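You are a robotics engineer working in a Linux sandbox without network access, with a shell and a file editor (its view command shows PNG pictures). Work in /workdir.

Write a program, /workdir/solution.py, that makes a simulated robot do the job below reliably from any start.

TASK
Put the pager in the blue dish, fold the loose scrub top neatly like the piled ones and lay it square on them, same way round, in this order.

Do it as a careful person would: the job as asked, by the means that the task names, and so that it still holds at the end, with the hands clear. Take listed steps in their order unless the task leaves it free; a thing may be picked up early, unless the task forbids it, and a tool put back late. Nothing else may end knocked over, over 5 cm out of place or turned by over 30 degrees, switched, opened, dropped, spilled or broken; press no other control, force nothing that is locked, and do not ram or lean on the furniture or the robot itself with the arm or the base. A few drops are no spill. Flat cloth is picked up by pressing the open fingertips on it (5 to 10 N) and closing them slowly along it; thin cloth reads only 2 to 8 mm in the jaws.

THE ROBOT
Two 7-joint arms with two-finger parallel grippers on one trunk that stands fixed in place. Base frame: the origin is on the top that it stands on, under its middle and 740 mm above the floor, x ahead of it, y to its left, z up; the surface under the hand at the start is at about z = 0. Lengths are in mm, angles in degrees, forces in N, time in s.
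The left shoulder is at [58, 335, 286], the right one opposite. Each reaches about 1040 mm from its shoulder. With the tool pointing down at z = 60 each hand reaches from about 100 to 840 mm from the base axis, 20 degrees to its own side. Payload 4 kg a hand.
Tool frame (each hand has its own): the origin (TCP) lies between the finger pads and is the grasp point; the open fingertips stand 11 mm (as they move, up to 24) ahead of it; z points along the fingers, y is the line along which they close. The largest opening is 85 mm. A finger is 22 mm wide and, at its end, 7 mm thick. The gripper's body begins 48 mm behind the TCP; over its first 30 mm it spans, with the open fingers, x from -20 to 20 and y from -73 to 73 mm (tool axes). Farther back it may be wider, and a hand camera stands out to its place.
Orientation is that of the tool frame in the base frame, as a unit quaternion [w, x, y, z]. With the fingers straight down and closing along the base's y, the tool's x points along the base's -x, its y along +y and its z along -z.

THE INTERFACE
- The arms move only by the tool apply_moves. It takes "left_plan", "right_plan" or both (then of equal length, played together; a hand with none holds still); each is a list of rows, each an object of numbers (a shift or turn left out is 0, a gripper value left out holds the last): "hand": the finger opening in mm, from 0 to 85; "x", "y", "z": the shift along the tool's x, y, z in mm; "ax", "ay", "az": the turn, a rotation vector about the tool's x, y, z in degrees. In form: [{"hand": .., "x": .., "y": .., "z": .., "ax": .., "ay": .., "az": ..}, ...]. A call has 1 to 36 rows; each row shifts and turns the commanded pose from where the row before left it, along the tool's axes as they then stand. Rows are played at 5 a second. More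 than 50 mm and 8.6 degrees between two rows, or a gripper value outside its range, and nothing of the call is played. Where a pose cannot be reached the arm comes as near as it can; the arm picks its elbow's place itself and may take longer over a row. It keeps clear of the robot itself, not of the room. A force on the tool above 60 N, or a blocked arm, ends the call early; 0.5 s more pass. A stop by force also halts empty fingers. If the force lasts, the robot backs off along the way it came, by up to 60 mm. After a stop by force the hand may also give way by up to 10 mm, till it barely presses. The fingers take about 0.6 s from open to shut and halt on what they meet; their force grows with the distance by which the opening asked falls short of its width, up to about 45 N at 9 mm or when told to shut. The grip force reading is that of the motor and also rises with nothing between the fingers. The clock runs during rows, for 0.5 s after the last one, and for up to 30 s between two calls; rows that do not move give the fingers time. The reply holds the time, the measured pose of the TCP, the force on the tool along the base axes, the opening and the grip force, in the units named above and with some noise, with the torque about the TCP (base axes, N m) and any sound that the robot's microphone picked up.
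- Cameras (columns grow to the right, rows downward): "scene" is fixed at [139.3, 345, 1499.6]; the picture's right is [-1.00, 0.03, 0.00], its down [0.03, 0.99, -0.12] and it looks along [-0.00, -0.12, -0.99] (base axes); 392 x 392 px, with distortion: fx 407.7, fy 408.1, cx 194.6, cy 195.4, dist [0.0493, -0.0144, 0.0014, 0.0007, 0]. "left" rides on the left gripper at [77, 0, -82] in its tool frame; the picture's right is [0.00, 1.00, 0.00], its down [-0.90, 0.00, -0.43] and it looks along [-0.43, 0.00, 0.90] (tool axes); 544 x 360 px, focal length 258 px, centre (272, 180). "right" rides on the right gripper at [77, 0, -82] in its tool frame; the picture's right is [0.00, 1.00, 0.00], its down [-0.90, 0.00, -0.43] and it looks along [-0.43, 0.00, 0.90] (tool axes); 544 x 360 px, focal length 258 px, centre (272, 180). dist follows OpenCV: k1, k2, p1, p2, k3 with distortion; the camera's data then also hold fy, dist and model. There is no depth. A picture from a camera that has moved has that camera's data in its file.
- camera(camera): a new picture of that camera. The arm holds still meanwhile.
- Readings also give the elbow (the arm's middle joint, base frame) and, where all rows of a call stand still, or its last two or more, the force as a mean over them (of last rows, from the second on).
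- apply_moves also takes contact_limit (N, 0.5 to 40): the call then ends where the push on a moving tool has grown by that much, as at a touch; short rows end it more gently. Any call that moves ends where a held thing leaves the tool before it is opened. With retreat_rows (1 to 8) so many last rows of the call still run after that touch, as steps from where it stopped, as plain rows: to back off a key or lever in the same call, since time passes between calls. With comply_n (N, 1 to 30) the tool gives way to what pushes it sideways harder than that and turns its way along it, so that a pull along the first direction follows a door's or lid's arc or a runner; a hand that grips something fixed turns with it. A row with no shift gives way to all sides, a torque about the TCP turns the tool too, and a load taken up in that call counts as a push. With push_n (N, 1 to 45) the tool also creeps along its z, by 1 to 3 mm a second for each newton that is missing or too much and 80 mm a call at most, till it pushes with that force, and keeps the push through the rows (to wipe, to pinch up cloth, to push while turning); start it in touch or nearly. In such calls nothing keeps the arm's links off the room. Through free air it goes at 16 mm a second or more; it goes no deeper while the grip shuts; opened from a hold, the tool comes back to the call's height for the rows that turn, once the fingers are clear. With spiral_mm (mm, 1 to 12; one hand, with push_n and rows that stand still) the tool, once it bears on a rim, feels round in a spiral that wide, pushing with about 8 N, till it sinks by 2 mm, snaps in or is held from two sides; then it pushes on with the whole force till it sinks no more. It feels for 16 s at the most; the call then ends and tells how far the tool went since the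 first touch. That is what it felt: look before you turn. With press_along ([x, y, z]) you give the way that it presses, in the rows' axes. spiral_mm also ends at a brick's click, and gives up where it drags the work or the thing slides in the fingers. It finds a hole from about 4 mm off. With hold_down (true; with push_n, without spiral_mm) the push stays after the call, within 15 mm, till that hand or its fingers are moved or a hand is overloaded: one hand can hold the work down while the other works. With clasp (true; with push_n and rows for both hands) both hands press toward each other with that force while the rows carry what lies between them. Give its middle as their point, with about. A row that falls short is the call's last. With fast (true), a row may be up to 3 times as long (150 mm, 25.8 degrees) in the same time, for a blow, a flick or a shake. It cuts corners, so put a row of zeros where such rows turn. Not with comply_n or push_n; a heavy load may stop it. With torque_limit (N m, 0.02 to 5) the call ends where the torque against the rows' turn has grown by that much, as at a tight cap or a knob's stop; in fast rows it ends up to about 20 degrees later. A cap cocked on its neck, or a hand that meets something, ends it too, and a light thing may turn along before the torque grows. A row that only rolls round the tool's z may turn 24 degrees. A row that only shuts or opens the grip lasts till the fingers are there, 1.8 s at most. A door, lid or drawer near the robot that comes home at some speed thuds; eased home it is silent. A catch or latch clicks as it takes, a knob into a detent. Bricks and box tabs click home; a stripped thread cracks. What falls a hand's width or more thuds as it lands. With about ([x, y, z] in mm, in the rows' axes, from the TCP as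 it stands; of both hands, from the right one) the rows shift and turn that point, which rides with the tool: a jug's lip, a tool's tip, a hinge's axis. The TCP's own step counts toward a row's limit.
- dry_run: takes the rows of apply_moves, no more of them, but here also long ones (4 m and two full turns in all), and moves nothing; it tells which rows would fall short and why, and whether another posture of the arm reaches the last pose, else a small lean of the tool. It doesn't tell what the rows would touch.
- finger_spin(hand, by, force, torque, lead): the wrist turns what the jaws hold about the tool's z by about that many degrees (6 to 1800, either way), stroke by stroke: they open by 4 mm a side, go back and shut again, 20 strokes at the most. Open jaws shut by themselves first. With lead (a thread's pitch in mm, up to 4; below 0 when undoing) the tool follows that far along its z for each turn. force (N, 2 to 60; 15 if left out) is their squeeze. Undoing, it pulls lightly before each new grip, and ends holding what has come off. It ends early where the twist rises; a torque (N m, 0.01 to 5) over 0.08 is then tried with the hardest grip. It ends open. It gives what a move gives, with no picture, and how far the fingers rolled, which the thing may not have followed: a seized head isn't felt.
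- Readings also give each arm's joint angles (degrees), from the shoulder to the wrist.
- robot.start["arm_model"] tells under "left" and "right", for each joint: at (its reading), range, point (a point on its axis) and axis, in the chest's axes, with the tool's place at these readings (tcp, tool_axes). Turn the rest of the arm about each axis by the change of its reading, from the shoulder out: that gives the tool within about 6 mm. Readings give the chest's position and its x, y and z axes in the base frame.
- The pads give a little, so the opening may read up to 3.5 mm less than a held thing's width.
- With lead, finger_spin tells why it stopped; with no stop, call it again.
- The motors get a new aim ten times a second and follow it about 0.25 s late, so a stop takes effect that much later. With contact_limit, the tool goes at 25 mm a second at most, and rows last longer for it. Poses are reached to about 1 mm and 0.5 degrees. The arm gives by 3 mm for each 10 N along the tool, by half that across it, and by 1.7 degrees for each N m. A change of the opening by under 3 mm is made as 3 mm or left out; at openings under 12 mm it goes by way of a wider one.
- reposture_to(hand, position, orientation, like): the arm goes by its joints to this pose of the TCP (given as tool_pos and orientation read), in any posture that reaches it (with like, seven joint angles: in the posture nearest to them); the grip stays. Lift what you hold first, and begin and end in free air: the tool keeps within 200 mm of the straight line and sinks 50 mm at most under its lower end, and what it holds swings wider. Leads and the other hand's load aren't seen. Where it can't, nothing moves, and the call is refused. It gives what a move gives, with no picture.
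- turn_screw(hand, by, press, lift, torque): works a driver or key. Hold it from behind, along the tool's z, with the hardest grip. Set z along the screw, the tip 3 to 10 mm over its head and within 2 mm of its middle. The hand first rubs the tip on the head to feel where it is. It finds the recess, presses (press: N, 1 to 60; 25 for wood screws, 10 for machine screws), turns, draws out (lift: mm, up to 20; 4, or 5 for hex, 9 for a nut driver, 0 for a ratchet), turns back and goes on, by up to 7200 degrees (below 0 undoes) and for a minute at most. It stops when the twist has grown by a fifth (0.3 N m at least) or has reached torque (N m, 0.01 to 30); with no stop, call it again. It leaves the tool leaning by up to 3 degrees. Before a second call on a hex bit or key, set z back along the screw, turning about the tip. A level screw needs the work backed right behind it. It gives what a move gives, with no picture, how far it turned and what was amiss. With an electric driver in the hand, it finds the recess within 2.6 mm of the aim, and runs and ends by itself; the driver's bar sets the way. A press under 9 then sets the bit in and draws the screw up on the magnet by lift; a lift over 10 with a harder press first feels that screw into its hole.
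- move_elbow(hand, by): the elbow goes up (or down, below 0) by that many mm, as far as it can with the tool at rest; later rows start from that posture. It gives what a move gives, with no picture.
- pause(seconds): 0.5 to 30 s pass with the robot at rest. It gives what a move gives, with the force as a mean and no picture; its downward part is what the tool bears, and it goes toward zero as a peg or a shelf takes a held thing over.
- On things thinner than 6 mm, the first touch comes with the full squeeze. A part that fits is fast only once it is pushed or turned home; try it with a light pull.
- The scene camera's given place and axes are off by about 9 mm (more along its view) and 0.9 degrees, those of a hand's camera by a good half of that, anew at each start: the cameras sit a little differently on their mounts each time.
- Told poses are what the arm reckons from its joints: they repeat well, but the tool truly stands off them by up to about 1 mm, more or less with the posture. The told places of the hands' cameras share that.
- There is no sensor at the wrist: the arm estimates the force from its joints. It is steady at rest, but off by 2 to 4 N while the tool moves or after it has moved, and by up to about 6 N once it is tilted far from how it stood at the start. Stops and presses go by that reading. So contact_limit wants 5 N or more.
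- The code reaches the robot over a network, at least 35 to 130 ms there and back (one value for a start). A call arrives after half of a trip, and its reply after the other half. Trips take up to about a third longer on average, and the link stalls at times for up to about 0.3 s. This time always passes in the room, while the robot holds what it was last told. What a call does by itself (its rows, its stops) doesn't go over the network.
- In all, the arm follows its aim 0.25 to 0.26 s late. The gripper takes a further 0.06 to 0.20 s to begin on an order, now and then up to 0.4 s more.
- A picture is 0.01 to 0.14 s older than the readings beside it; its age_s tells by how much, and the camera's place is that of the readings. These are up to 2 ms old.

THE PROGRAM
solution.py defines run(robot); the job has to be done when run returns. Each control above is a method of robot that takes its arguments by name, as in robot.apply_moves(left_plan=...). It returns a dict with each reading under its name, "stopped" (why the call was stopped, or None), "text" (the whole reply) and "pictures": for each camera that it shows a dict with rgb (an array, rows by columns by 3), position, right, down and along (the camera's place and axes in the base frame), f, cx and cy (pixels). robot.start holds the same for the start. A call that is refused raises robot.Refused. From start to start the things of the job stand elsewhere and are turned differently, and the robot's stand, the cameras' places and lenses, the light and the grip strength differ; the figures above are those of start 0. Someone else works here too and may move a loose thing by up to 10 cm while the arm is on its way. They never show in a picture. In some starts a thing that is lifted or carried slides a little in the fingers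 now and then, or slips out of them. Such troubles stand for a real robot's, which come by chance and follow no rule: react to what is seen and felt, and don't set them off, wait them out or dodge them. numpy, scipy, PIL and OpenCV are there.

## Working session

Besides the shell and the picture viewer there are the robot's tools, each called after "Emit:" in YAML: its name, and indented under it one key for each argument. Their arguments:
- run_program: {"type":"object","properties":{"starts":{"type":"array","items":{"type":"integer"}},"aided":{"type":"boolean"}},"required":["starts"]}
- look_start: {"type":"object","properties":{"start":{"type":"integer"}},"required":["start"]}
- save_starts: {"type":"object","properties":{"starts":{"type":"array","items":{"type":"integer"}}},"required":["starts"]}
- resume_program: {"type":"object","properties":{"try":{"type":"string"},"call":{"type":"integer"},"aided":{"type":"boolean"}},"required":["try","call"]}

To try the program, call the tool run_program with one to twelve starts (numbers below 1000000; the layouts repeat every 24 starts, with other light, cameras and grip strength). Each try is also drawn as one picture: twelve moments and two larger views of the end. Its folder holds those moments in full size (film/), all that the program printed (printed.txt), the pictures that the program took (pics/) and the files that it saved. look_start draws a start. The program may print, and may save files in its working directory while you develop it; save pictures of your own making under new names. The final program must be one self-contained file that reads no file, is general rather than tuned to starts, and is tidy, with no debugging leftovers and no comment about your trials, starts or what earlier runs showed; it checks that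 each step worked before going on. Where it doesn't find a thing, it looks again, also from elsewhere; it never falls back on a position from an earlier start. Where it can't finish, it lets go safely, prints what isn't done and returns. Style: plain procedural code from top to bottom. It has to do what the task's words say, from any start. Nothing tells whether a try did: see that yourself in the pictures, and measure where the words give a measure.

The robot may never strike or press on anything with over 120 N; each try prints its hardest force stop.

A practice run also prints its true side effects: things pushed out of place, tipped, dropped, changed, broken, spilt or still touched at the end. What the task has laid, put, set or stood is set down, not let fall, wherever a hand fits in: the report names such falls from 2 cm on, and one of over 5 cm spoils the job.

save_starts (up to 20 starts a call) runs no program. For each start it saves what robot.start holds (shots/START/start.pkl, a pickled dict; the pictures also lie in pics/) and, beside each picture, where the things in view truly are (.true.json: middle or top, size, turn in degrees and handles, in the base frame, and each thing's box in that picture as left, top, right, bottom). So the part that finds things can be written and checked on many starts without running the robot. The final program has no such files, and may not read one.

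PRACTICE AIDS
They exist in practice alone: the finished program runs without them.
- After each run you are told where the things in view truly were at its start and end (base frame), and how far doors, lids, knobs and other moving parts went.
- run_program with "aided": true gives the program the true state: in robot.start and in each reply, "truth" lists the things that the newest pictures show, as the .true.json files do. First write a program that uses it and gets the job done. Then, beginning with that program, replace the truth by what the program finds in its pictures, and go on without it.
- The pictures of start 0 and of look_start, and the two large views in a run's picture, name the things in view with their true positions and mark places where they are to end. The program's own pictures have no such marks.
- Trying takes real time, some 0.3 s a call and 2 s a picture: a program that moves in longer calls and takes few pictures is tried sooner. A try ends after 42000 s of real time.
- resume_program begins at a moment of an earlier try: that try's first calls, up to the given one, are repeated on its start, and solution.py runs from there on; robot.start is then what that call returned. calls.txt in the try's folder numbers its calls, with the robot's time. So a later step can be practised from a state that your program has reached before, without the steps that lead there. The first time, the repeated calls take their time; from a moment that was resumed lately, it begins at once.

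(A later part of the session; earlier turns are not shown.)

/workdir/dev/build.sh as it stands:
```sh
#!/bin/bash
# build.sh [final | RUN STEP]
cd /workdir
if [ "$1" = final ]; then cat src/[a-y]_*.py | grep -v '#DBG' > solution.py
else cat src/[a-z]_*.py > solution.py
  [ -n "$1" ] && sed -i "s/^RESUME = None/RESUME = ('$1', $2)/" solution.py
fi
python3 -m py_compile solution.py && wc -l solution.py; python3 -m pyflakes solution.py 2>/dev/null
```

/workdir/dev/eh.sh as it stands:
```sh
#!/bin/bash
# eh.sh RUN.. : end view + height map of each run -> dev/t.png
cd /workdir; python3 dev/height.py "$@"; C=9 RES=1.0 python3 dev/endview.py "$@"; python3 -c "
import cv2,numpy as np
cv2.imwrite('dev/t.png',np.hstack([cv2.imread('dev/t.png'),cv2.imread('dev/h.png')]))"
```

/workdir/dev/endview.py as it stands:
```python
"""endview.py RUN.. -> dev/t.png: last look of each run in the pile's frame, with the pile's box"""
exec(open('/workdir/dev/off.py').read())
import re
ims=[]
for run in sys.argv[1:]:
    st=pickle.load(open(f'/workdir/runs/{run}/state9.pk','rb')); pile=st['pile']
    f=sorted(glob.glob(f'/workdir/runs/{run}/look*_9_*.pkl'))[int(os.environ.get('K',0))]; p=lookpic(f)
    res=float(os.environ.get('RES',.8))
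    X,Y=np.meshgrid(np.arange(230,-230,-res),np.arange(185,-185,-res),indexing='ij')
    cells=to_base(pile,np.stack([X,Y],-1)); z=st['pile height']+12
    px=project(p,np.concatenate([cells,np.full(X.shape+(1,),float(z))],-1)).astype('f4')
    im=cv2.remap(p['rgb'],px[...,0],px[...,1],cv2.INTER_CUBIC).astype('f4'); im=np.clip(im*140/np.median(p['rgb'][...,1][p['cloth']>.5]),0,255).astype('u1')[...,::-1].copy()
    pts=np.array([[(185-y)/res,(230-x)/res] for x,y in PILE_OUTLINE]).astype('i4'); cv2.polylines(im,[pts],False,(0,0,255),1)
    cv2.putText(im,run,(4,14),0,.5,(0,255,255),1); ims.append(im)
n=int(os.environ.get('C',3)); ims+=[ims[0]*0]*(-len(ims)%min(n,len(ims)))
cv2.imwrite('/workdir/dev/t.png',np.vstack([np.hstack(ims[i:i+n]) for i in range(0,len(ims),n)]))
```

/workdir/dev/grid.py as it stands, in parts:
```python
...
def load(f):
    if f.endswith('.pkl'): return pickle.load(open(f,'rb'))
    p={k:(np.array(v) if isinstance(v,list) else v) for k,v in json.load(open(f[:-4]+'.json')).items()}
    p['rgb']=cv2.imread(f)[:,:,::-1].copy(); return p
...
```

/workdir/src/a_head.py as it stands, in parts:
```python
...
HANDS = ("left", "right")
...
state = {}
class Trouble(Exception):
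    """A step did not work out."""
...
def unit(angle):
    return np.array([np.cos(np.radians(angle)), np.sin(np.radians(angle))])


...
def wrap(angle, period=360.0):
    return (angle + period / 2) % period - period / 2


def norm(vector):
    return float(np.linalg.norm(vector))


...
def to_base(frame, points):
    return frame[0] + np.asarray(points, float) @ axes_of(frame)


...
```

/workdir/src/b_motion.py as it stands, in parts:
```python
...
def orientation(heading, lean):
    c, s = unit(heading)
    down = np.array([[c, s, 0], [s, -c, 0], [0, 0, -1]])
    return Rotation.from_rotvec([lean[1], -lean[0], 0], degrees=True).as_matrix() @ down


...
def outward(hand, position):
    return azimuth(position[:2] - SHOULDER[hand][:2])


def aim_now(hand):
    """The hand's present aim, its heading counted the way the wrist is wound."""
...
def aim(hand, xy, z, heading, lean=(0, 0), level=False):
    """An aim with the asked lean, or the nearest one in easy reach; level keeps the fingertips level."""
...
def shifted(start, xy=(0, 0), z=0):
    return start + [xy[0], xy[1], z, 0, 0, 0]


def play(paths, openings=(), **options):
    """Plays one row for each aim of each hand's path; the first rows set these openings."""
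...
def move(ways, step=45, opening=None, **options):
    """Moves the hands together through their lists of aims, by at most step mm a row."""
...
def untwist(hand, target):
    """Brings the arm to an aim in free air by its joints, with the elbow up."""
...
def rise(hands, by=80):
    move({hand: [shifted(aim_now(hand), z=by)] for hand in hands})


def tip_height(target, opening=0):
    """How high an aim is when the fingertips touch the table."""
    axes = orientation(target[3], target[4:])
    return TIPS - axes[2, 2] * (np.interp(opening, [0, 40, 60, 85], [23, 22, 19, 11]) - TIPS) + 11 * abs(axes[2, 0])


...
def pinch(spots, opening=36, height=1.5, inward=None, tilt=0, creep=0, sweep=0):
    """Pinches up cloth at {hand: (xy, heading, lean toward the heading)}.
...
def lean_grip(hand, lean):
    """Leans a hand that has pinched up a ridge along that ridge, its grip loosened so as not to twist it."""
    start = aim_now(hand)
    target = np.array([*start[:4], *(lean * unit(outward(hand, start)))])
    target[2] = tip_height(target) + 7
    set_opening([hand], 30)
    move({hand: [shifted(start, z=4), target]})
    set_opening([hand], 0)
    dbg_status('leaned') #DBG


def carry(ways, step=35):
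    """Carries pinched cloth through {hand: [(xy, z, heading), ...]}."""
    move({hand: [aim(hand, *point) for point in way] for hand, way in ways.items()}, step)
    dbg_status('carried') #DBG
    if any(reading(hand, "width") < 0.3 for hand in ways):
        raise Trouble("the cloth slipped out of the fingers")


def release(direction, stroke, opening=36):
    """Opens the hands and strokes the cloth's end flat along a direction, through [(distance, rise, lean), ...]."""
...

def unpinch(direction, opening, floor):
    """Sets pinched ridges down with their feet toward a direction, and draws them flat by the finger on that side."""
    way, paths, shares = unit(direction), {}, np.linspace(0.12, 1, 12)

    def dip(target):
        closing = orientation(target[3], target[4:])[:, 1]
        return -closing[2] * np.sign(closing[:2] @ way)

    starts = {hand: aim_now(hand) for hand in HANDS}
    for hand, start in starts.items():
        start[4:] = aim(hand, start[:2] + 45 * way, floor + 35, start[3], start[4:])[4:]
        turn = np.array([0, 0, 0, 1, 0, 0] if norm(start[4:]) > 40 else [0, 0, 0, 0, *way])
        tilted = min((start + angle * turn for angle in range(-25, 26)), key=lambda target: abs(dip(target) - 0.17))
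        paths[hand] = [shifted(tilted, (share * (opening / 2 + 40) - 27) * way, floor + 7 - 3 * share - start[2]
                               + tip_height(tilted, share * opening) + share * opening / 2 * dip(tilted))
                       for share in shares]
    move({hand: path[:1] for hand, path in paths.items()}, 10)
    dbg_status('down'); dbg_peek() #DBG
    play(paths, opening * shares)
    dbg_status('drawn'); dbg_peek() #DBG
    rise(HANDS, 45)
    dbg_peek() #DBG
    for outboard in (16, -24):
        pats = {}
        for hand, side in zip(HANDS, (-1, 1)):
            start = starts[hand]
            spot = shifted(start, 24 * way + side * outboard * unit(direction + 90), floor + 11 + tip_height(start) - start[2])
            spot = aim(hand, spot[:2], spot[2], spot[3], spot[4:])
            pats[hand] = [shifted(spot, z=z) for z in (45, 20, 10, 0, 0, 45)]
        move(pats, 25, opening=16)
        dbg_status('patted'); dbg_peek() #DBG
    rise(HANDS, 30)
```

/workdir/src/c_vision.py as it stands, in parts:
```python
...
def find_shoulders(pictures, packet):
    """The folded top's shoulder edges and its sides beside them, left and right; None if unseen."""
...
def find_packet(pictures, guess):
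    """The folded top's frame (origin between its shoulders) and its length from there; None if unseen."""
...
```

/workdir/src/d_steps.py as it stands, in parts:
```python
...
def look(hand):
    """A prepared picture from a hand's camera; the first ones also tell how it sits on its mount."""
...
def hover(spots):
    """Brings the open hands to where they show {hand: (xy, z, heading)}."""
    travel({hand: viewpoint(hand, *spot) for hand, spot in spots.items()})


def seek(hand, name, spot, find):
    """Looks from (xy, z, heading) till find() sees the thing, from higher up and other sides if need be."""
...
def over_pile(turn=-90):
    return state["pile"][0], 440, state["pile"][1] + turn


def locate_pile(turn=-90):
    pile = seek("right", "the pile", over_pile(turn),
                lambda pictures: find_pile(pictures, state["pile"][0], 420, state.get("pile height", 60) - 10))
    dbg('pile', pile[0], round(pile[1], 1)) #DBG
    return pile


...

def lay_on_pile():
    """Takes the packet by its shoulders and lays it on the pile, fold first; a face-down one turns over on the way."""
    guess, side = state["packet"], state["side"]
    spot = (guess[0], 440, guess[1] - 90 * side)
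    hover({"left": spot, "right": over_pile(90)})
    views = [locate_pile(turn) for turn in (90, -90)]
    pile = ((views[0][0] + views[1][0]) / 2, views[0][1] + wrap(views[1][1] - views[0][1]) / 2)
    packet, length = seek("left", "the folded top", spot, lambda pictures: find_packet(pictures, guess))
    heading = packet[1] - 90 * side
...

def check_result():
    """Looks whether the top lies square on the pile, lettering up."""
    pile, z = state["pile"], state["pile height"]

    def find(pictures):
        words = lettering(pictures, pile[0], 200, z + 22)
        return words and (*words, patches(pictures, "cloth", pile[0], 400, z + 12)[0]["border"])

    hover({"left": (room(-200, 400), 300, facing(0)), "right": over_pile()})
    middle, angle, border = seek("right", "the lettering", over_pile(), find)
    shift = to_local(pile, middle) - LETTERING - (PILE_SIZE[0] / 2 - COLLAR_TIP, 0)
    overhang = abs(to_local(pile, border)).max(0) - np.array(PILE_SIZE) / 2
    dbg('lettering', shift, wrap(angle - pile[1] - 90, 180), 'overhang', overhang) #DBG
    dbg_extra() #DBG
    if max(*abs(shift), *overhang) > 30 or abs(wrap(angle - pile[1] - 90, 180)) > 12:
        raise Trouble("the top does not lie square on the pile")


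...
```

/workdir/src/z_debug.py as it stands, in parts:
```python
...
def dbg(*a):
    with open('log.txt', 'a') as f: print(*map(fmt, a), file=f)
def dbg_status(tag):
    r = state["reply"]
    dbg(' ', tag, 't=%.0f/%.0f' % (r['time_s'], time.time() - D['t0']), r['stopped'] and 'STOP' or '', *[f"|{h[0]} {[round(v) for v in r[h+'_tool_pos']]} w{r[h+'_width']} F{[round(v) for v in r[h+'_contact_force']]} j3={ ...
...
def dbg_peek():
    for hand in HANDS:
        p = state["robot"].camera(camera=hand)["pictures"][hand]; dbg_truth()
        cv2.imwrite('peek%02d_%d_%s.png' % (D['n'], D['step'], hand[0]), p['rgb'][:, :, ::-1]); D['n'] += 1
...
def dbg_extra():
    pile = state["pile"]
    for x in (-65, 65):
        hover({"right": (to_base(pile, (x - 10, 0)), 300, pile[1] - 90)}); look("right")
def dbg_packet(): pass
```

Emit:
resume_program:
  try: "046_start64"
  call: 63
  aided: true

```text
start 64: the program ran to its end; ended at 268 s after 63 calls; force stops 0; side effects: none; picture: runs/055_start64/film.png
truly, at the start (base frame, mm): pager middle [467.0, -474.0, 10.0], turned 148.0 degrees; dish top [76.0, 154.0, 4.0], turned 146.0 degrees; teal scrub top middle [306.0, -88.0, 7.0], its own corners (two of the hem, then the upper outer ends) [[390.0, 183.0, 2.0], [561.0, -282.0, 2.0], [565.0, -262.0, 5.0], [228.0, -79.0, 9.0]], the middle of its top edge [397.0, 83.0, 6.0], 49% lying open; folded teal scrub top middle [765.0, -453.0, 49.0], turned 144.0 degrees; folded teal scrub top middle [759.0, -459.0, 29.0], turned 145.0 degrees; folded teal scrub top middle [762.0, -469.0, 9.0], turned 142.0 degrees
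truly, at the end (base frame, mm): pager middle [77.0, 151.0, 14.0], turned -33.0 degrees; teal scrub top middle [777.0, -440.0, 72.0], its own corners (two of the hem, then the upper outer ends) [[753.0, -557.0, 68.0], [670.0, -498.0, 78.0], [777.0, -500.0, 83.0], [810.0, -453.0, 67.0]], the middle of its top edge [672.0, -578.0, 61.0], 29% lying open; folded teal scrub top middle [765.0, -453.0, 49.0], turned 144.0 degrees; folded teal scrub top middle [759.0, -459.0, 29.0], turned 145.0 degrees; folded teal scrub top middle [762.0, -469.0, 9.0], turned 142.0 degrees; long red sample tube middle [1020.0, -529.0, 59.0], turned 135.0 degrees; short yellow sample tube middle [1047.0, -555.0, 46.0], turned 135.0 degrees; short yellow sample tube middle [1074.0, -582.0, 46.0], turned 135.0 degrees
The pager is in the dish and the folded top lies on the pile.
```

```bash
cd /workdir; R=$(ls runs | tail -1); cut -c1-200 runs/$R/log.txt | tail -38 | grep -v "carried\|untwist\|->"; dev/eh.sh $R
```

```text
== 8 laying it on the pile calls 19 t=200/511
   TRUE H- (491 -232 10) H+ (418 -142 9) T+ (510 -196 19) T- (547 -129 15) neck (408 -229 13) top 40
   CORNERS ((-158 -152 15) (183 -144 10) (169 128 7) (-163 132 14)) neck (177 -2) H ((117 54) (112 -61)) 0.3
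pile [ 770.9 -454.4] 234.4
pile [ 756.6 -453.9] 234.3
  packet L 369 W 285 289 [[  -0.5  143.5]
 [   6.5 -133.5]]
packet ([ 404.6 -223.9] -138.9) length 349.7 near [[   0.5  143.5]
 [   5.5 -137.5]]
inside 26
  pinch t=223/662  |l [414, -91, 33] w10.1 F[0, -1, 8] j3=14 |r [544, -236, 31] w10.5 F[-2, 0, 8] j3=-16
  leaned t=231/870  |l [408, -72, 29] w9.7 F[0, 0, 14] j3=5 |r [544, -236, 31] w10.5 F[-2, 0, 7] j3=-16
   TRUE H- (511 -212 22) H+ (448 -120 29) T+ (522 -187 16) T- (555 -129 15) neck (450 -199 2) top 45
   CORNERS ((-168 -143 16) (116 -135 8) (88 132 2) (-165 141 17)) neck (126 2) H ((88 52) (75 -58)) 0.25
   SHORT left 8.2 1 [418. -85. 424. -49.  27. -32.] (34.2 4.3 -15.3 97 1.1 37.9 -0.7)
   TRUE H- (770 -539 110) H+ (688 -472 114) T+ (789 -491 84) T- (813 -450 66) neck (728 -518 62) top 148
   SHORT left 10.6 1 [ 660. -430.   96.  -61.   36.  -47.] (49 75.4 -6.8 42 18.8 3 -4.7)
   SHORT right 7.2 0.2 [ 821. -546.   91.  -35.   19.   -1.] (-23 66.1 -18.2 38.7 14.3 58.2 -23.1)
  down t=246/1258  |l [649, -420, 96] w9.2 F[0, -4, 8] j3=-7 |r [813, -548, 96] w10.1 F[-3, 1, 7] j3=-18
   TRUE H- (779 -528 82) H+ (689 -468 97) T+ (792 -488 77) T- (813 -449 66) neck (729 -521 61) top 113
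   SHORT left 8.1 0.7 [ 618. -489.   91.  -61.   36.  -47.] (56.3 81.2 0.1 29.7 16.2 11.1 -9.9)
  drawn t=249/1345  |l [613, -471, 78] w85.7 F[3, 2, 8] j3=0 |r [774, -602, 78] w85.3 F[1, 3, 3] j3=-19
   TRUE H- (753 -556 74) H+ (669 -497 78) T+ (777 -500 86) T- (810 -453 66) neck (676 -576 61) top 104
   TRUE H- (753 -556 74) H+ (671 -496 80) T+ (778 -499 86) T- (811 -453 67) neck (673 -578 61) top 104
   SHORT left 10.4 0.4 [ 623. -454.  144.  -36.   36.  -47.] (55.3 71.2 1.7 44.5 5.4 5.6 -25.4)
  patted t=253/1416  |l [611, -439, 124] w16.0 F[1, -1, 1] j3=2 |r [806, -586, 142] w16.0 F[-1, 2, 0] j3=-13
   TRUE H- (753 -555 73) H+ (671 -496 80) T+ (778 -499 85) T- (811 -453 67) neck (673 -578 61) top 100
  patted t=256/1449  |l [643, -464, 133] w16.0 F[1, -2, 2] j3=1 |r [772, -563, 138] w16.0 F[1, 1, 0] j3=-15
   SHORT left 10.4 0.5 [ 654. -479.  175.  -35.   40.  -53.] (53.7 74.5 0.1 34.6 5.7 4.4 -23.8)
== 9 checking that it lies square calls 57 t=257/1451
   SHORT left 6.8 0.3 [384. -12. 300.  -9.   0.   0.] (44.8 23.2 -2 79.8 0.6 77.2 -37.8)
lettering [26.3 13.6] 7.589 overhang [-0.5 23.8]
055_start64 height pct 5/50/95/99 [-12.   24.   34.5  37.5] std 12.0
```

View /workdir/dev/t.png

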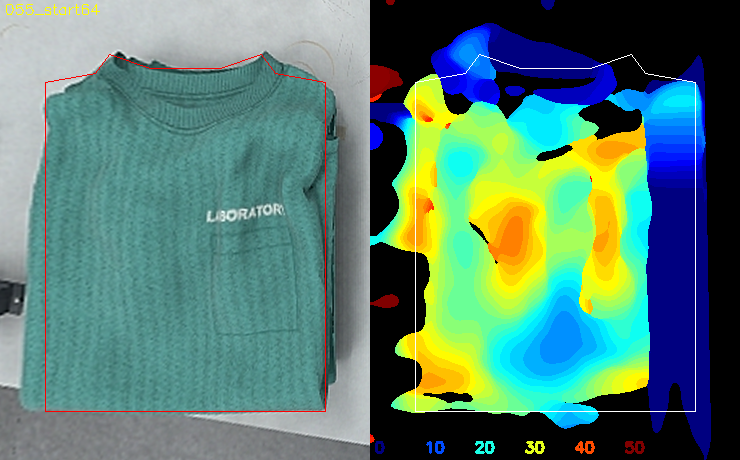

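```bash
cd /workdir
python3 - <<'EOF'
p='src/b_motion.py'; s=open(p).read()
i=s.index('def unpinch')
s=s[:i]+'''def unpinch(direction, opening, floor):
    """Sets pinched ridges down with their feet toward a direction, and draws them flat by the finger on that side."""
    way, paths, shares = unit(direction), {}, np.linspace(0.12, 1, 12)

    def dip(target):
        closing = orientation(target[3], target[4:])[:, 1]
        return -closing[2] * np.sign(closing[:2] @ way)

    for hand in HANDS:
        start = aim_now(hand)
        start[2], start[4:] = floor + 7, aim(hand, start[:2] + 45 * way, floor + 35, start[3], start[4:])[4:]
        turn = np.array([0, 0, 0, 1, 0, 0] if norm(start[4:]) > 40 else [0, 0, 0, 0, *way])
        tilted = min((start + angle * turn for angle in range(-25, 26)), key=lambda target: abs(dip(target) - 0.17))
        paths[hand] = [shifted(tilted, (share * (opening / 2 + 40) - 27) * way,
                               tip_height(tilted, share * opening) + share * (opening / 2 * dip(tilted) - 3))
                       for share in shares]
    move({hand: path[:1] for hand, path in paths.items()}, 10)
    play(paths, opening * shares)
    dbg_status('drawn'); dbg_peek() #DBG
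    rise(HANDS, 45)


def pat(spots, heading, z):
    """Pats the cloth down to height z at {hand: xy}."""
    ways = {}
    for hand, xy in spots.items():
        target = aim(hand, xy, z + 50, heading)
        ways[hand] = [shifted(target, z=tip_height(target) - 50 + higher) for higher in (45, 20, 10, 0, 0, 45)]
    move(ways, 25, opening=16)
    dbg_status('patted') #DBG
'''
open(p,'w').write(s)
p='src/d_steps.py'; s=open(p).read()
i=s.index('def lay_on_pile'); j=s.index('def check_result')
s=s[:i]+'''def locate_packet():
    """The folded top's frame (origin between its shoulders), its length from there and its width."""
    guess, side = state["packet"], state["side"]
    packet, length = seek("left", "the folded top", over_packet(), lambda pictures: find_packet(pictures, guess))
    if side < 0:
        untwist("left", aim_now("left"))
    hover({hand: (to_base(packet, (-35, y * side)), 140, packet[1] - 90 * side) for hand, y in zip(HANDS, (150, -55))})
    shoulders = find_shoulders([look(hand) for hand in HANDS], packet)
    dbg('packet', packet, 'length', length, 'near', shoulders) #DBG
    if shoulders is None:
        raise Trouble("could not find the folded top's shoulders")
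    return (to_base(packet, shoulders.mean(0)), packet[1]), length, shoulders[0, 1] - shoulders[1, 1]


def carry_packet(frame, way, floor=0):
    """Carries the packet's held end through [(x, z), ...] of a frame."""
    ways = {hand: [] for hand in HANDS}
    for hand, (y, lean) in state["grips"].items():
        for x, z in way:
            xy = to_base(frame, (x, y))
            ways[hand].append((xy, 24 + floor + z, frame[1] - 90, lean * unit(outward(hand, xy))))
    carry(ways, 32)


def lay_on_pile():
    """Takes the packet by its shoulders and hem and lays it on the pile, fold first.

    A face-down packet turns over on the way. A face-up one goes to a pile that the left
    hand only reaches leaning, and that lean makes it hang a little aside.
    """
    side, floor = state["side"], state["pile height"]
    hover({"left": over_packet(), "right": over_pile(90)})
    views = [locate_pile(turn) for turn in (90, -90)]
    pile = state["pile"] = ((views[0][0] + views[1][0]) / 2, views[0][1] + wrap(views[1][1] - views[0][1]) / 2)
    packet, length, width = locate_packet()
    half, heading, hem = width / 2 - 42, packet[1] - 90 * side, 2 * length - 640
    state["grips"] = {"left": (half, 0 if side > 0 else 42), "right": (-half, 0)}
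    opening, creep = 85, 36
    inside = float(np.clip(hem + 35 - opening, 5 if side > 0 else 26, 30))
    dbg('inside', inside) #DBG
    spots = {hand: to_base(packet, (-inside - opening / 2, y * side)) for hand, (y, _) in state["grips"].items()}
    pinch({hand: (spot, heading, 0) for hand, spot in spots.items()},
          opening, -2, packet[1] + 180, 10, creep, inside + 8 if side > 0 else 0)
    if side < 0:
        lean_grip("left", 56)
    dbg_peek() #DBG

    held, hang = (to_base(packet, (-inside - opening / 2 - creep, 0)), heading + 90), length - inside - opening
    lift = [(-10, 60), (-50, 190), (-110, 310), (-130, 400)] if side > 0 else [(0, 400)]
    carry_packet(held, lift)
    fold = (to_base(pile, (3 - length / 2, 0)), pile[1] + 180)
    between = ((to_base(held, (lift[-1][0], 0)) + fold[0]) / 2, held[1] + wrap(fold[1] - held[1]) / 2)
    carry_packet(between, [(0, 430)])
    landing = (to_base(fold, (0, 0 if side > 0 else 19)), fold[1])
    carry_packet(landing, [(30, hang + 70), (30, hang + 25), (20, hang - 10), (-25, hang - 55)], floor)
    carry_packet(fold, [(-120, hang - 130), (70 - hang, 90), (-hang, 25) if side > 0 else (8 - hang, 50)], floor)
    if side > 0:
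        release(pile[1], [(44, 0, 12), (88 + inside, -4, 24), (123 + inside, -12, 24)])
        return
    unpinch(pile[1], opening, floor)
    for y in (half + 16, half - 24):
        pat({hand: to_base(fold, (-hang - 16, sign * y)) for hand, sign in zip(HANDS, (1, -1))}, fold[1] - 90, floor + 11)
    rise(HANDS, 30)


'''+s[j:]
s=s.replace('''def locate_pile(turn=-90):''','''def over_packet():
    return state["packet"][0], 440, state["packet"][1] - 90 * state["side"]


def locate_pile(turn=-90):''')
open(p,'w').write(s)
p='src/z_debug.py'; s=open(p).read()
s=s.replace("(x - 10, 0)), 300, pile[1] - 90)","(x - 10, -50 if state['side'] < 0 else -10)), 320, pile[1] - 90)")
open(p,'w').write(s)
EOF
dev/build.sh; python3 dev/mock.py B 3 2>&1 | tail -14 | cut -c1-160; python3 dev/mock.py 2>&1 | tail -2 | cut -c1-160; dev/build.sh
```

```text
1300 solution.py
  carried t=169/6  |l [649, -454, 121] w4 F[0, 0, 0] j3=0 |r [808, -592, 131] w4 F[0, 0, 0] j3=0
      ! left [ 659. -439.   83.] strain 0 lean 71 [ 41. -58.] rel 12
      ! left [ 613. -495.   82.] strain 0 lean 71 [ 41. -58.] rel 12
  drawn t=174/6  |l [613, -495, 82] w85.0 F[0, 0, 0] j3=0 |r [773, -636, 83] w85.0 F[0, 0, 0] j3=0
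      ! left [ 613. -495.  127.] strain 0 lean 71 [ 41. -58.] rel 8
      ! left [ 622. -462.  135.] strain 0 lean 68 [ 34. -48.] rel 16
  patted t=177/6  |l [622, -462, 135] w16.0 F[0, 0, 0] j3=0 |r [806, -620, 139] w16.0 F[0, 0, 0] j3=0
      ! left [ 651. -486.  130.] strain 0 lean 74 [ 44. -60.] rel 16
  patted t=180/6  |l [651, -486, 130] w16.0 F[0, 0, 0] j3=0 |r [777, -596, 139] w16.0 F[0, 0, 0] j3=0
      ! left [ 651. -486.  160.] strain 0 lean 74 [ 44. -60.] rel 15
== 9 checking that it lies square calls 107 t=180/6
      ! left [410. -48. 300.] strain 0 lean 71 [0. 0.] rel 39
lettering [-4.1 -3.1] 0.2245 overhang [-12.7   3.4]
The pager is in the dish and the folded top lies on the pile.
lettering [-7.2  2.7] 0.007102 overhang [-9.8 -3.1]
The pager is in the dish and the folded top lies on the pile.
1300 solution.py
```

```bash
cd /workdir; python3 - <<'EOF'
p='src/d_steps.py'; s=open(p).read()
old=s[s.index("    if side > 0:\n        release(pile[1]"):s.index("def check_result")]
s=s.replace(old,'''    if side > 0:
        release(pile[1], [(44, 0, 12), (88 + inside, -4, 24), (123 + inside, -12, 24)])
    else:
        unpinch(pile[1], opening, floor)
        pat({hand: to_base(fold, (-hang - 16, 1.15 * y)) for hand, (y, _) in state["grips"].items()},
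            fold[1] - 90, floor + 11)


''')
open(p,'w').write(s)
p='src/b_motion.py'; s=open(p).read()
s=s.replace("(45, 20, 10, 0, 0, 45)","(45, 20, 10, 0, 0, 75)")
open(p,'w').write(s)
EOF
dev/build.sh; python3 dev/mock.py B 3 2>&1 | tail -2 | cut -c1-160; dev/build.sh
```

```text
1299 solution.py
lettering [-4.1 -2.8] 0.1834 overhang [-12.8   3.3]
The pager is in the dish and the folded top lies on the pile.
1299 solution.py
```

Emit:
run_program:
  starts: [51,29]
  aided: true

```text
start 51: the program ran to its end; ended at 256 s after 111 calls; force stops 0; side effects: none; picture: runs/056_start51/film.png
truly, at the start (base frame, mm): pager middle [439.0, -435.0, 10.0], turned -171.0 degrees; dish top [124.0, 208.0, 4.0], turned 150.0 degrees; teal scrub top middle [343.0, -93.0, 7.0], its own corners (two of the hem, then the upper outer ends) [[428.0, 178.0, 2.0], [598.0, -287.0, 2.0], [603.0, -268.0, 5.0], [266.0, -83.0, 9.0]], the middle of its top edge [435.0, 78.0, 6.0], 49% lying open; folded teal scrub top middle [775.0, -483.0, 49.0], turned 141.0 degrees; folded teal scrub top middle [770.0, -492.0, 29.0], turned 142.0 degrees; folded teal scrub top middle [769.0, -498.0, 9.0], turned 139.0 degrees
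truly, at the end (base frame, mm): pager middle [122.0, 208.0, 14.0], turned 151.0 degrees; dish top [124.0, 209.0, 4.0], turned 150.0 degrees; teal scrub top middle [778.0, -465.0, 72.0], its own corners (two of the hem, then the upper outer ends) [[756.0, -574.0, 76.0], [668.0, -508.0, 87.0], [772.0, -503.0, 66.0], [828.0, -519.0, 68.0]], the middle of its top edge [672.0, -609.0, 61.0], 29% lying open; folded teal scrub top middle [774.0, -484.0, 49.0], turned 141.0 degrees; folded teal scrub top middle [770.0, -492.0, 29.0], turned 142.0 degrees; folded teal scrub top middle [769.0, -498.0, 9.0], turned 139.0 degrees; long red sample tube middle [1020.0, -529.0, 59.0], turned 135.0 degrees; short yellow sample tube middle [1047.0, -555.0, 46.0], turned 135.0 degrees
Stopped: the top does not lie square on the pile. Not done: checking that it lies square.

start 29: the program ran to its end; ended at 240 s after 106 calls; force stops 0; side effects: none; picture: runs/056_start29/film.png
truly, at the start (base frame, mm): pager middle [109.0, -15.0, 10.0], turned 80.0 degrees; dish top [390.0, 648.0, 4.0], turned 68.0 degrees; teal scrub top middle [298.0, 258.0, 7.0], its own corners (two of the hem, then the upper outer ends) [[549.0, 391.0, 2.0], [341.0, -59.0, 2.0], [358.0, -48.0, 5.0], [250.0, 320.0, 9.0]], the middle of its top edge [484.0, 315.0, 6.0], 49% lying open; blue dish middle [390.0, 648.0, 13.0], turned 68.0 degrees; folded teal scrub top middle [382.0, -334.0, 49.0], turned 86.0 degrees; folded teal scrub top middle [372.0, -325.0, 29.0], turned 87.0 degrees
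truly, at the end (base frame, mm): pager middle [390.0, 650.0, 14.0], turned -112.0 degrees; teal scrub top middle [401.0, -341.0, 69.0], its own corners (two of the hem, then the upper outer ends) [[264.0, -404.0, 68.0], [265.0, -263.0, 67.0], [327.0, -379.0, 73.0], [305.0, -440.0, 70.0]], the middle of its top edge [218.0, -335.0, 61.0], 30% lying open; folded teal scrub top middle [382.0, -334.0, 49.0], turned 86.0 degrees; folded teal scrub top middle [372.0, -325.0, 29.0], turned 87.0 degrees; folded teal scrub top middle [367.0, -327.0, 9.0], turned 84.0 degrees; long red sample tube middle [497.0, -545.0, 59.0], turned 90.0 degrees; short yellow sample tube middle [497.0, -583.0, 46.0], turned 90.0 degrees; short yellow sample tube middle [497.0, -621.0, 46.0], turned 90.0 degrees
The pager is in the dish and the folded top lies on the pile.
```

```bash
cd /workdir; for R in 056_start51 056_start29; do grep "==\|SHORT\|STOP\|not seen\|packet L\|inside\|lettering\|CORNERS\|refused" runs/$R/log.txt | cut -c1-170; done; dev/eh.sh 056_start51 056_start29
```

```text
== 0 finding the things calls 0 t=0/0
== 1 putting the pager in the dish calls 6 t=9/11
   STOPPED stopped in row 4 (right hand): the force on the tool changed by as much as was asked; the 
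  set down t=30/32 STOP |l [389, 486, 352] w85.3 F[-1, 1, 1] j3=13 |r [125, 206, 27] w46.0 F[0, 1, -1] j3=34
== 2 measuring the pile calls 22 t=34/37
   STOPPED stopped in row 10 (right hand): the force on the tool changed by as much as was asked; the
  pile height 57.4 t=46/48 STOP |l [389, 486, 352] w85.3 F[-1, 1, 1] j3=13 |r [766, -476, 69] w85.3 F[-1, 0, 1] j3=-19
== 3 spreading the top calls 27 t=49/51
== 4 turning it over calls 41 t=103/918
== 5 folding its far side calls 51 t=133/1502
== 6 folding it across calls 60 t=155/2003
   SHORT right 7.9 0.6 [ 594. -228.  139.  -34.    0.    0.] (14.3 40 6.9 82.1 -5.8 57.9 -39.9)
   SHORT left 63.2 0.2 [ 198. -312.  139.  -34.   -0.    0.] (71.7 60.9 -16.5 51 15.2 69.9 -51.2)
   SHORT right 42.6 0 [ 428. -466.  140.  -34.   -0.   -0.] (-15.2 28.6 6.8 113.8 -4.3 38.1 -9.6)
== 7 turning the packet calls 75 t=185/2407
== 8 laying it on the pile calls 79 t=195/2494
   CORNERS ((-161 -134 17) (182 -141 14) (177 140 10) (-157 137 22)) neck (191 3) H ((114 50) (100 -63)) 0.3
  packet L 376 W 284 280 [[   1.5  146.5]
inside 26
   CORNERS ((-162 -132 18) (119 -122 14) (111 138 7) (-156 141 23)) neck (132 12) H ((94 53) (73 -59)) 0.25
   SHORT left 7.5 1.1 [ 433. -121.  424.  -52.   27.  -32.] (33.4 9.6 -19 91.1 4.5 38.6 -1.7)
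   SHORT left 9 0.7 [ 665. -452.   96.  -64.   39.  -56.] (49.6 79.4 -4.5 40.9 20.5 -8.6 -5.9)
   SHORT left 8.1 0.7 [ 619. -509.   94.  -64.   39.  -56.] (58.8 83.9 9.7 31.7 8 -3 -8.9)
== 9 checking that it lies square calls 105 t=246/3138
   CORNERS ((-176 136 74) (-169 -151 65) (143 -143 58) (143 123 60)) neck (161 1) H ((81 45) (85 -64)) 0.29
lettering [23.5  7.1] 13.52 overhang [ 3.7 13. ]
== 0 finding the things calls 0 t=0/0
== 1 putting the pager in the dish calls 6 t=11/13
   STOPPED stopped in row 4 (left hand): the force on the tool changed by as much as was asked; the c
  set down t=37/41 STOP |l [391, 652, 28] w45.8 F[0, 0, 3] j3=17 |r [388, -487, 350] w85.0 F[1, 1, 2] j3=47
== 2 measuring the pile calls 23 t=42/47
   STOPPED stopped in row 9 (right hand): the force on the tool changed by as much as was asked; the 
  pile height 58.3 t=52/56 STOP |l [391, 652, 219] w85.0 F[0, 1, 0] j3=23 |r [381, -334, 69] w85.0 F[0, 0, 1] j3=21
== 3 spreading the top calls 28 t=53/58
== 4 turning it over calls 42 t=98/741
== 5 folding its far side calls 52 t=128/1318
== 6 folding it across calls 61 t=148/1702
== 7 turning the packet calls 76 t=179/2164
== 8 laying it on the pile calls 80 t=189/2278
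   CORNERS ((166 -126 5) (162 164 10) (-166 158 24) (-179 -123 22)) neck (176 9) H ((111 -60) (117 82)) 0.31
  packet L 375 W 286 289 [[   3.5  148.5]
inside 28
   CORNERS ((91 -115 32) (97 140 21) (-166 158 24) (-179 -123 22)) neck (100 7) H ((78 -59) (82 85)) 0.24
== 9 checking that it lies square calls 100 t=232/2736
   CORNERS ((-173 -151 67) (157 -127 70) (141 146 65) (-186 138 78)) neck (164 11) H ((114 77) (121 -62)) 0.3
lettering [6.3 9. ] 6.284 overhang [ 3.2 10. ]
056_start51 height pct 5/50/95/99 [ 9.  24.  39.  40.5] std 8.6
056_start29 height pct 5/50/95/99 [ 4.5 15.  24.  52.5] std 8.2
```

View /workdir/dev/t.png

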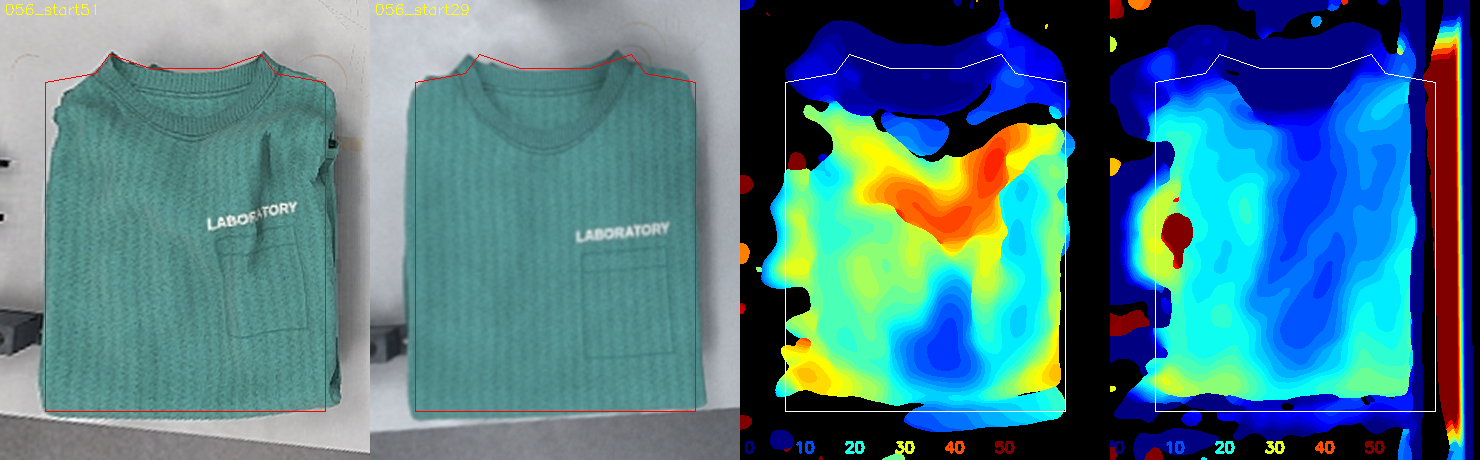

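```bash
cd /workdir
sed -n '/== 6/,/== 8/p' runs/056_start51/log.txt | cut -c1-190; RES=1.0 python3 dev/packview.py 056_start51:$(ls runs/056_start51 | grep "look.*_8_l" | head -1 | cut -c5-8) >/dev/null; python3 - <<'EOF'
import cv2,glob,pickle,numpy as np
R='runs/056_start51/'
ims=[pickle.load(open(f,'rb'))[0]['rgb'][:,:,::-1] for f in sorted(glob.glob(R+'look*_6_*.pkl'))[-2:]]+[cv2.imread(f) for f in sorted(glob.glob(R+'peek*_8_*'))]
ims=[cv2.resize(m,(363,240),interpolation=cv2.INTER_AREA) for m in ims]
pad=lambda m,h,w: cv2.copyMakeBorder(m[:h,:w],0,max(0,h-m.shape[0]),0,max(0,w-m.shape[1]),0)
cv2.imwrite('dev/t.png',np.hstack([pad(cv2.imread('dev/t.png'),480,340),np.vstack([np.hstack(ims[0::2]),np.hstack(ims[1::2])])]))
EOF
```

```text
== 6 folding it across calls 60 t=155/2003
   TRUE H- (329 -528 16) H+ (208 -498 21) T+ (405 23 5) T- (384 38 23) neck (376 144 2) top 30
  outline cloth moved [ -1.5 -24.3] -2.3 share 0.92
neck [373.1 140.3] -2.3
strip ([-659.5  167.5] [-671.5 -109.5]) ([-150.   151.5] [-150.  -134.5]) ([ -40.  -138.5] [ -70.  -136.5] [-100.  -135.5] [-130.  -134.5])
shoulders [[   5.5  154.5]
 [  -5.5 -137.5]]
  pinch t=171/2172  |l [227, 141, 28] w8.3 F[0, -2, 8] j3=-17 |r [501, 95, 27] w6.8 F[0, 0, 7] j3=4
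   TRUE H- (320 -514 15) H+ (208 -486 21) T+ (408 38 5) T- (390 54 23) neck (378 141 11) top 29
   SHORT right 7.9 0.6 [ 594. -228.  139.  -34.    0.    0.] (14.3 40 6.9 82.1 -5.8 57.9 -39.9)
  carried t=177/2306  |l [362, -74, 134] w3.1 F[-1, 2, 2] j3=-17 |r [590, -230, 132] w6.0 F[-1, 1, -2] j3=7
   TRUE H- (411 -348 14) H+ (321 -276 21) T+ (534 -157 44) T- (557 -115 8) neck (499 -139 111) top 132
mid-arc ([-70. 140.] [ -70. -148.]) [28.5  0. ] [-413.7  230. ] -168.4
  carried t=180/2362  |l [231, -265, 39] w3.1 F[0, 1, 4] j3=-14 |r [460, -419, 40] w6.0 F[2, 0, -1] j3=6
   SHORT left 63.2 0.2 [ 198. -312.  139.  -34.   -0.    0.] (71.7 60.9 -16.5 51 15.2 69.9 -51.2)
   SHORT right 42.6 0 [ 428. -466.  140.  -34.   -0.   -0.] (-15.2 28.6 6.8 113.8 -4.3 38.1 -9.6)
== 7 turning the packet calls 75 t=185/2407
  slid t=194/2480  |l [658, -72, 26] w60.3 F[-3, 0, 3] j3=4 |r [492, -195, 28] w60.3 F[-2, -1, 5] j3=-8
== 8 laying it on the pile calls 79 t=195/2494
```

View /workdir/dev/t.png

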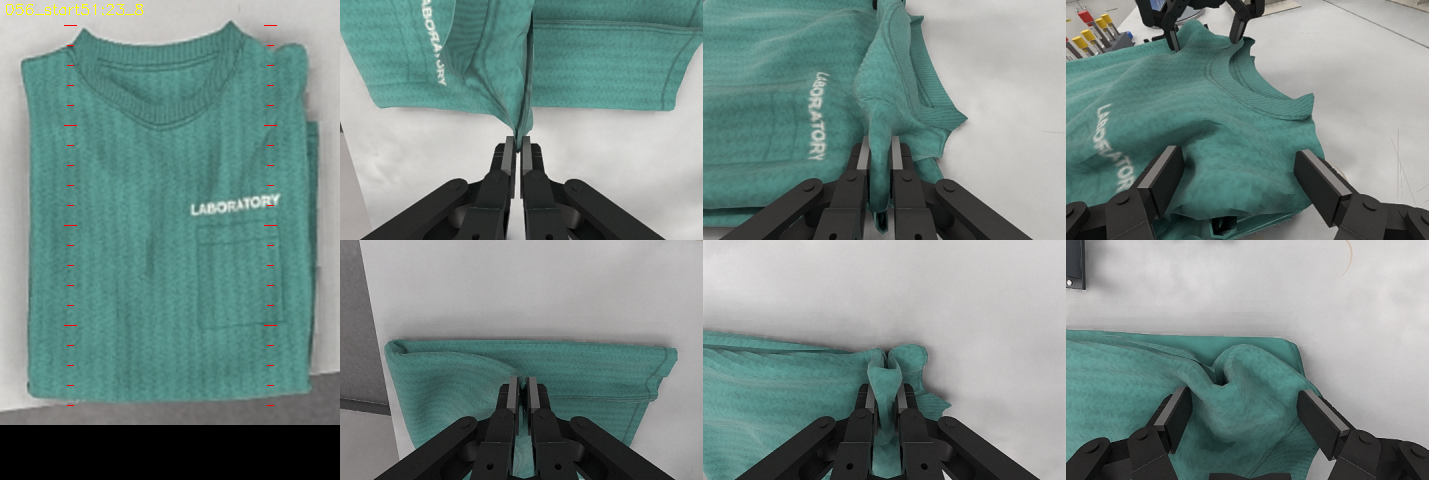

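```bash
cd /workdir; python3 - <<'EOF'
p='src/b_motion.py'; s=open(p).read()
i=s.index('def unpinch'); j=s.index('def pat')
s=s[:i]+'''def unpinch(direction, opening, floor):
    """Sets pinched ridges down with their feet toward a direction, and draws them flat by the finger on that side."""
    way, paths, tugs, shares = unit(direction), {}, {}, np.linspace(0.12, 1, 12)

    def dip(target):
        closing = orientation(target[3], target[4:])[:, 1]
        return -closing[2] * np.sign(closing[:2] @ way)

    for hand, outboard in zip(HANDS, (unit(direction - 90), unit(direction + 90))):
        start = aim_now(hand)
        start[2], start[4:] = floor + 7, aim(hand, start[:2] + 55 * way, floor + 35, start[3], start[4:])[4:]
        turn = np.array([0, 0, 0, 1, 0, 0] if norm(start[4:]) > 40 else [0, 0, 0, 0, *way])
        tilted = min((start + angle * turn for angle in range(-25, 26)), key=lambda target: abs(dip(target) - 0.17))
        paths[hand] = [shifted(tilted, (share * (opening / 2 + 36) - 27) * way + 4 * share * outboard,
                               tip_height(tilted, share * opening) + share * (opening / 2 * dip(tilted) - 3))
                       for share in shares]
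        tugs[hand] = [shifted(paths[hand][-1], x * way + y * outboard, z) for x, y, z in
                      ((0, 0, 30), (-18, -3, 30), (-18, -3, -1), (-18, -3, -1), (12, 5, -1), (12, 5, -1), (12, 5, 45))]
    move({hand: path[:1] for hand, path in paths.items()}, 10)
    play(paths, opening * shares)
    dbg_status('drawn'); dbg_peek() #DBG
    move({hand: tug[:6] for hand, tug in tugs.items()}, 10); dbg_status('tugged'); dbg_peek(); tugs = {hand: tug[6:] for hand, tug in tugs.items()} #DBG
    move(tugs, 10)


'''+s[j:]
open(p,'w').write(s)
p='src/d_steps.py'; s=open(p).read()
s=s.replace("""        lean_grip("left", 56)
""","""        lean_grip("left", norm(aim("left", to_base(pile, (70, -half)), floor + 35, pile[1] + 90)[4:]) - 3)
""")
s=s.replace("landing = (to_base(fold, (0, 0 if side > 0 else 19)), fold[1])","landing = fold if side > 0 else (to_base(fold, (5, 15)), fold[1])")
open(p,'w').write(s)
EOF
sed -i "s/    dbg_status('leaned') #DBG/    dbg_status('leaned %d' % lean) #DBG/" src/b_motion.py
dev/build.sh; python3 dev/mock.py B 3 2>&1 | tail -32 | grep -v "right" | cut -c1-160; dev/build.sh 046_start64 6
```

```text
1302 solution.py
   untwist left [ 526. -109.  440.  -49.   12.  -13.] (0 0 0 0 0 0 5.498)
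   -> (0 0 0 0 0 0 5.498)
packet ([ 445.3 -258.5] -138.9) length 352 near [[  -1.5  141.5]
 [  -0.5 -142.5]]
inside 26
  pinch t=155/6  |l [456, -116, 21] w4 F[0, 0, 0] j3=0 |r [588, -266, 21] w4 F[0, 0, 0] j3=0
      ! left [ 447. -100.   28.] strain 0 lean 60 [ 40. -45.] rel 1
      ! left [ 447. -100.   28.] strain 0 lean 60 [ 40. -45.] rel 1
  leaned 60 t=159/6  |l [447, -100, 28] w4 F[0, 0, 0] j3=0 |r [588, -266, 21] w4 F[0, 0, 0] j3=0
      ! left [ 450. -103.  419.] strain 0 lean 59 [ 28. -31.] rel 1
  carried t=162/6  |l [450, -103, 419] w4 F[0, 0, 0] j3=0 |r [590, -264, 424] w4 F[0, 0, 0] j3=0
      ! left [ 622. -191.  449.] strain 0 lean 42 [ 31. -29.] rel 1
  carried t=164/6  |l [622, -191, 449] w4 F[0, 0, 0] j3=0 |r [767, -339, 452] w4 F[0, 0, 0] j3=0
      ! left [ 769. -283.  260.] strain 0 lean 62 [ 42. -34.] rel 2
  carried t=167/6  |l [769, -283, 260] w4 F[0, 0, 0] j3=0 |r [925, -416, 263] w4 F[0, 0, 0] j3=0
      ! left [ 649. -454.  121.] strain 0 lean 62 [ 37. -50.] rel 14
  carried t=170/6  |l [649, -454, 121] w4 F[0, 0, 0] j3=0 |r [808, -592, 131] w4 F[0, 0, 0] j3=0
      ! left [ 659. -438.   82.] strain 0 lean 74 [ 43. -60.] rel 12
      ! left [ 612. -490.   82.] strain 0 lean 74 [ 43. -60.] rel 12
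  drawn t=174/6  |l [612, -490, 82] w85.0 F[0, 0, 0] j3=0 |r [779, -635, 83] w85.0 F[0, 0, 0] j3=0
      ! left [ 601. -496.   81.] strain 0 lean 74 [ 43. -60.] rel 9
  tugged t=178/6  |l [601, -496, 81] w85.0 F[0, 0, 0] j3=0 |r [775, -648, 82] w85.0 F[0, 0, 0] j3=0
      ! left [ 601. -496.  127.] strain 0 lean 74 [ 43. -60.] rel 7
      ! left [ 622. -463.  165.] strain 0 lean 70 [ 34. -48.] rel 16
  patted t=182/6  |l [622, -463, 165] w16.0 F[0, 0, 0] j3=0 |r [805, -620, 169] w16.0 F[0, 0, 0] j3=0
== 9 checking that it lies square calls 108 t=182/6
      ! left [410. -48. 300.] strain 0 lean 56 [0. 0.] rel 39
lettering [-4.1 -2.9] 0.1695 overhang [-12.8   3.4]
The pager is in the dish and the folded top lies on the pile.
1302 solution.py
```

```bash
cd /workdir; python3 - <<'EOF'
p='src/b_motion.py'; s=open(p).read()
i=s.index('def unpinch'); j=s.index('def pat')
s=s[:i]+'''def unpinch(direction, opening, floor):
    """Sets pinched ridges down with their feet toward a direction, and draws them flat by the finger on that side."""
    way, paths, tugs, shares, dip = unit(direction), {}, {}, np.linspace(0.12, 1, 12), 0.17

    def tilt_error(target):
        closing = orientation(target[3], target[4:])[:, 1]
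        return abs(closing[2] * np.sign(closing[:2] @ way) + dip)

    for hand, outboard in zip(HANDS, (unit(direction - 90), unit(direction + 90))):
        start = aim_now(hand)
        turn = np.array([0, 0, 0, 1, 0, 0] if norm(start[4:]) > 40 else [0, 0, 0, 0, *way])
        ends = [aim(hand, start[:2] + x * way + y * outboard, floor + 35, start[3], start[4:])
                for x, y in ((-27, 0), (opening / 2 + 9, 4))]
        first, last = (min((end + angle * turn for angle in range(-25, 26)), key=tilt_error) for end in ends)
        paths[hand] = [first + share * (last - first) for share in shares]
        for share, target in zip(shares, paths[hand]):
            target[2] = floor + 7 - 3 * share + tip_height(target, share * opening) + share * opening / 2 * dip
        tugs[hand] = [shifted(paths[hand][-1], x * way + y * outboard, z) for x, y, z in
                      ((0, 0, 30), (-18, -3, 30), (-18, -3, -1), (-18, -3, -1), (12, 5, -1), (12, 5, -1), (0, 0, 45))]
    move({hand: path[:1] for hand, path in paths.items()}, 10)
    play(paths, opening * shares)
    dbg_status('drawn'); dbg_peek() #DBG
    move({hand: tug[:6] for hand, tug in tugs.items()}, 10); dbg_status('tugged'); dbg_peek(); tugs = {hand: tug[6:] for hand, tug in tugs.items()} #DBG
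    move(tugs, 10)


'''+s[j:]
s=s.replace("(12, 5, -1), (0, 0, 45))]","(12, 5, -1), (12, 5, 45))]")
open(p,'w').write(s)
p='src/d_steps.py'; s=open(p).read()
s=s.replace("pile[1] + 90)[4:]) - 3)","pile[1] + 90)[4:]))")
open(p,'w').write(s)
EOF
dev/build.sh; python3 dev/mock.py B 3 2>&1 | tail -26 | grep -v "right" | grep "lean\|pager" | cut -c1-160; dev/build.sh 046_start64 6
```

```text
1303 solution.py
      ! left [ 447. -100.   27.] strain 0 lean 63 [ 42. -47.] rel 1
      ! left [ 447. -100.   27.] strain 0 lean 63 [ 42. -47.] rel 1
  leaned 63 t=159/6  |l [447, -100, 27] w4 F[0, 0, 0] j3=0 |r [588, -266, 21] w4 F[0, 0, 0] j3=0
      ! left [ 450. -103.  419.] strain 0 lean 62 [ 28. -31.] rel 1
      ! left [ 622. -191.  449.] strain 0 lean 42 [ 31. -29.] rel 1
      ! left [ 769. -283.  260.] strain 0 lean 62 [ 42. -34.] rel 2
      ! left [ 649. -454.  121.] strain 0 lean 62 [ 37. -50.] rel 14
      ! left [ 659. -440.   85.] strain 0 lean 63 [ 38. -50.] rel 12
      ! left [ 612. -490.   83.] strain 0 lean 69 [ 41. -56.] rel 12
      ! left [ 601. -496.   82.] strain 0 lean 69 [ 41. -56.] rel 9
      ! left [ 601. -496.  128.] strain 0 lean 69 [ 41. -56.] rel 7
      ! left [ 622. -463.  165.] strain 0 lean 67 [ 34. -48.] rel 16
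      ! left [410. -48. 300.] strain 0 lean 56 [0. 0.] rel 39
The pager is in the dish and the folded top lies on the pile.
1303 solution.py
```

Emit:
resume_program:
  try: "046_start64"
  call: 63
  aided: true

```text
start 64: the program ran to its end; ended at 268 s after 54 calls; force stops 0; side effects: none; picture: runs/057_start64/film.png
truly, at the start (base frame, mm): pager middle [467.0, -474.0, 10.0], turned 148.0 degrees; dish top [76.0, 154.0, 4.0], turned 146.0 degrees; teal scrub top middle [306.0, -88.0, 7.0], its own corners (two of the hem, then the upper outer ends) [[390.0, 183.0, 2.0], [561.0, -282.0, 2.0], [565.0, -262.0, 5.0], [228.0, -79.0, 9.0]], the middle of its top edge [397.0, 83.0, 6.0], 49% lying open; folded teal scrub top middle [765.0, -453.0, 49.0], turned 144.0 degrees; folded teal scrub top middle [759.0, -459.0, 29.0], turned 145.0 degrees; folded teal scrub top middle [762.0, -469.0, 9.0], turned 142.0 degrees
truly, at the end (base frame, mm): teal scrub top middle [773.0, -445.0, 72.0], its own corners (two of the hem, then the upper outer ends) [[756.0, -558.0, 75.0], [668.0, -498.0, 80.0], [771.0, -516.0, 81.0], [799.0, -456.0, 64.0]], the middle of its top edge [680.0, -578.0, 61.0], 29% lying open; folded teal scrub top middle [765.0, -453.0, 49.0], turned 144.0 degrees; folded teal scrub top middle [759.0, -459.0, 29.0], turned 145.0 degrees; folded teal scrub top middle [762.0, -469.0, 9.0], turned 142.0 degrees; long red sample tube middle [1020.0, -529.0, 59.0], turned 135.0 degrees
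Stopped: the top does not lie square on the pile. Not done: checking that it lies square.
```

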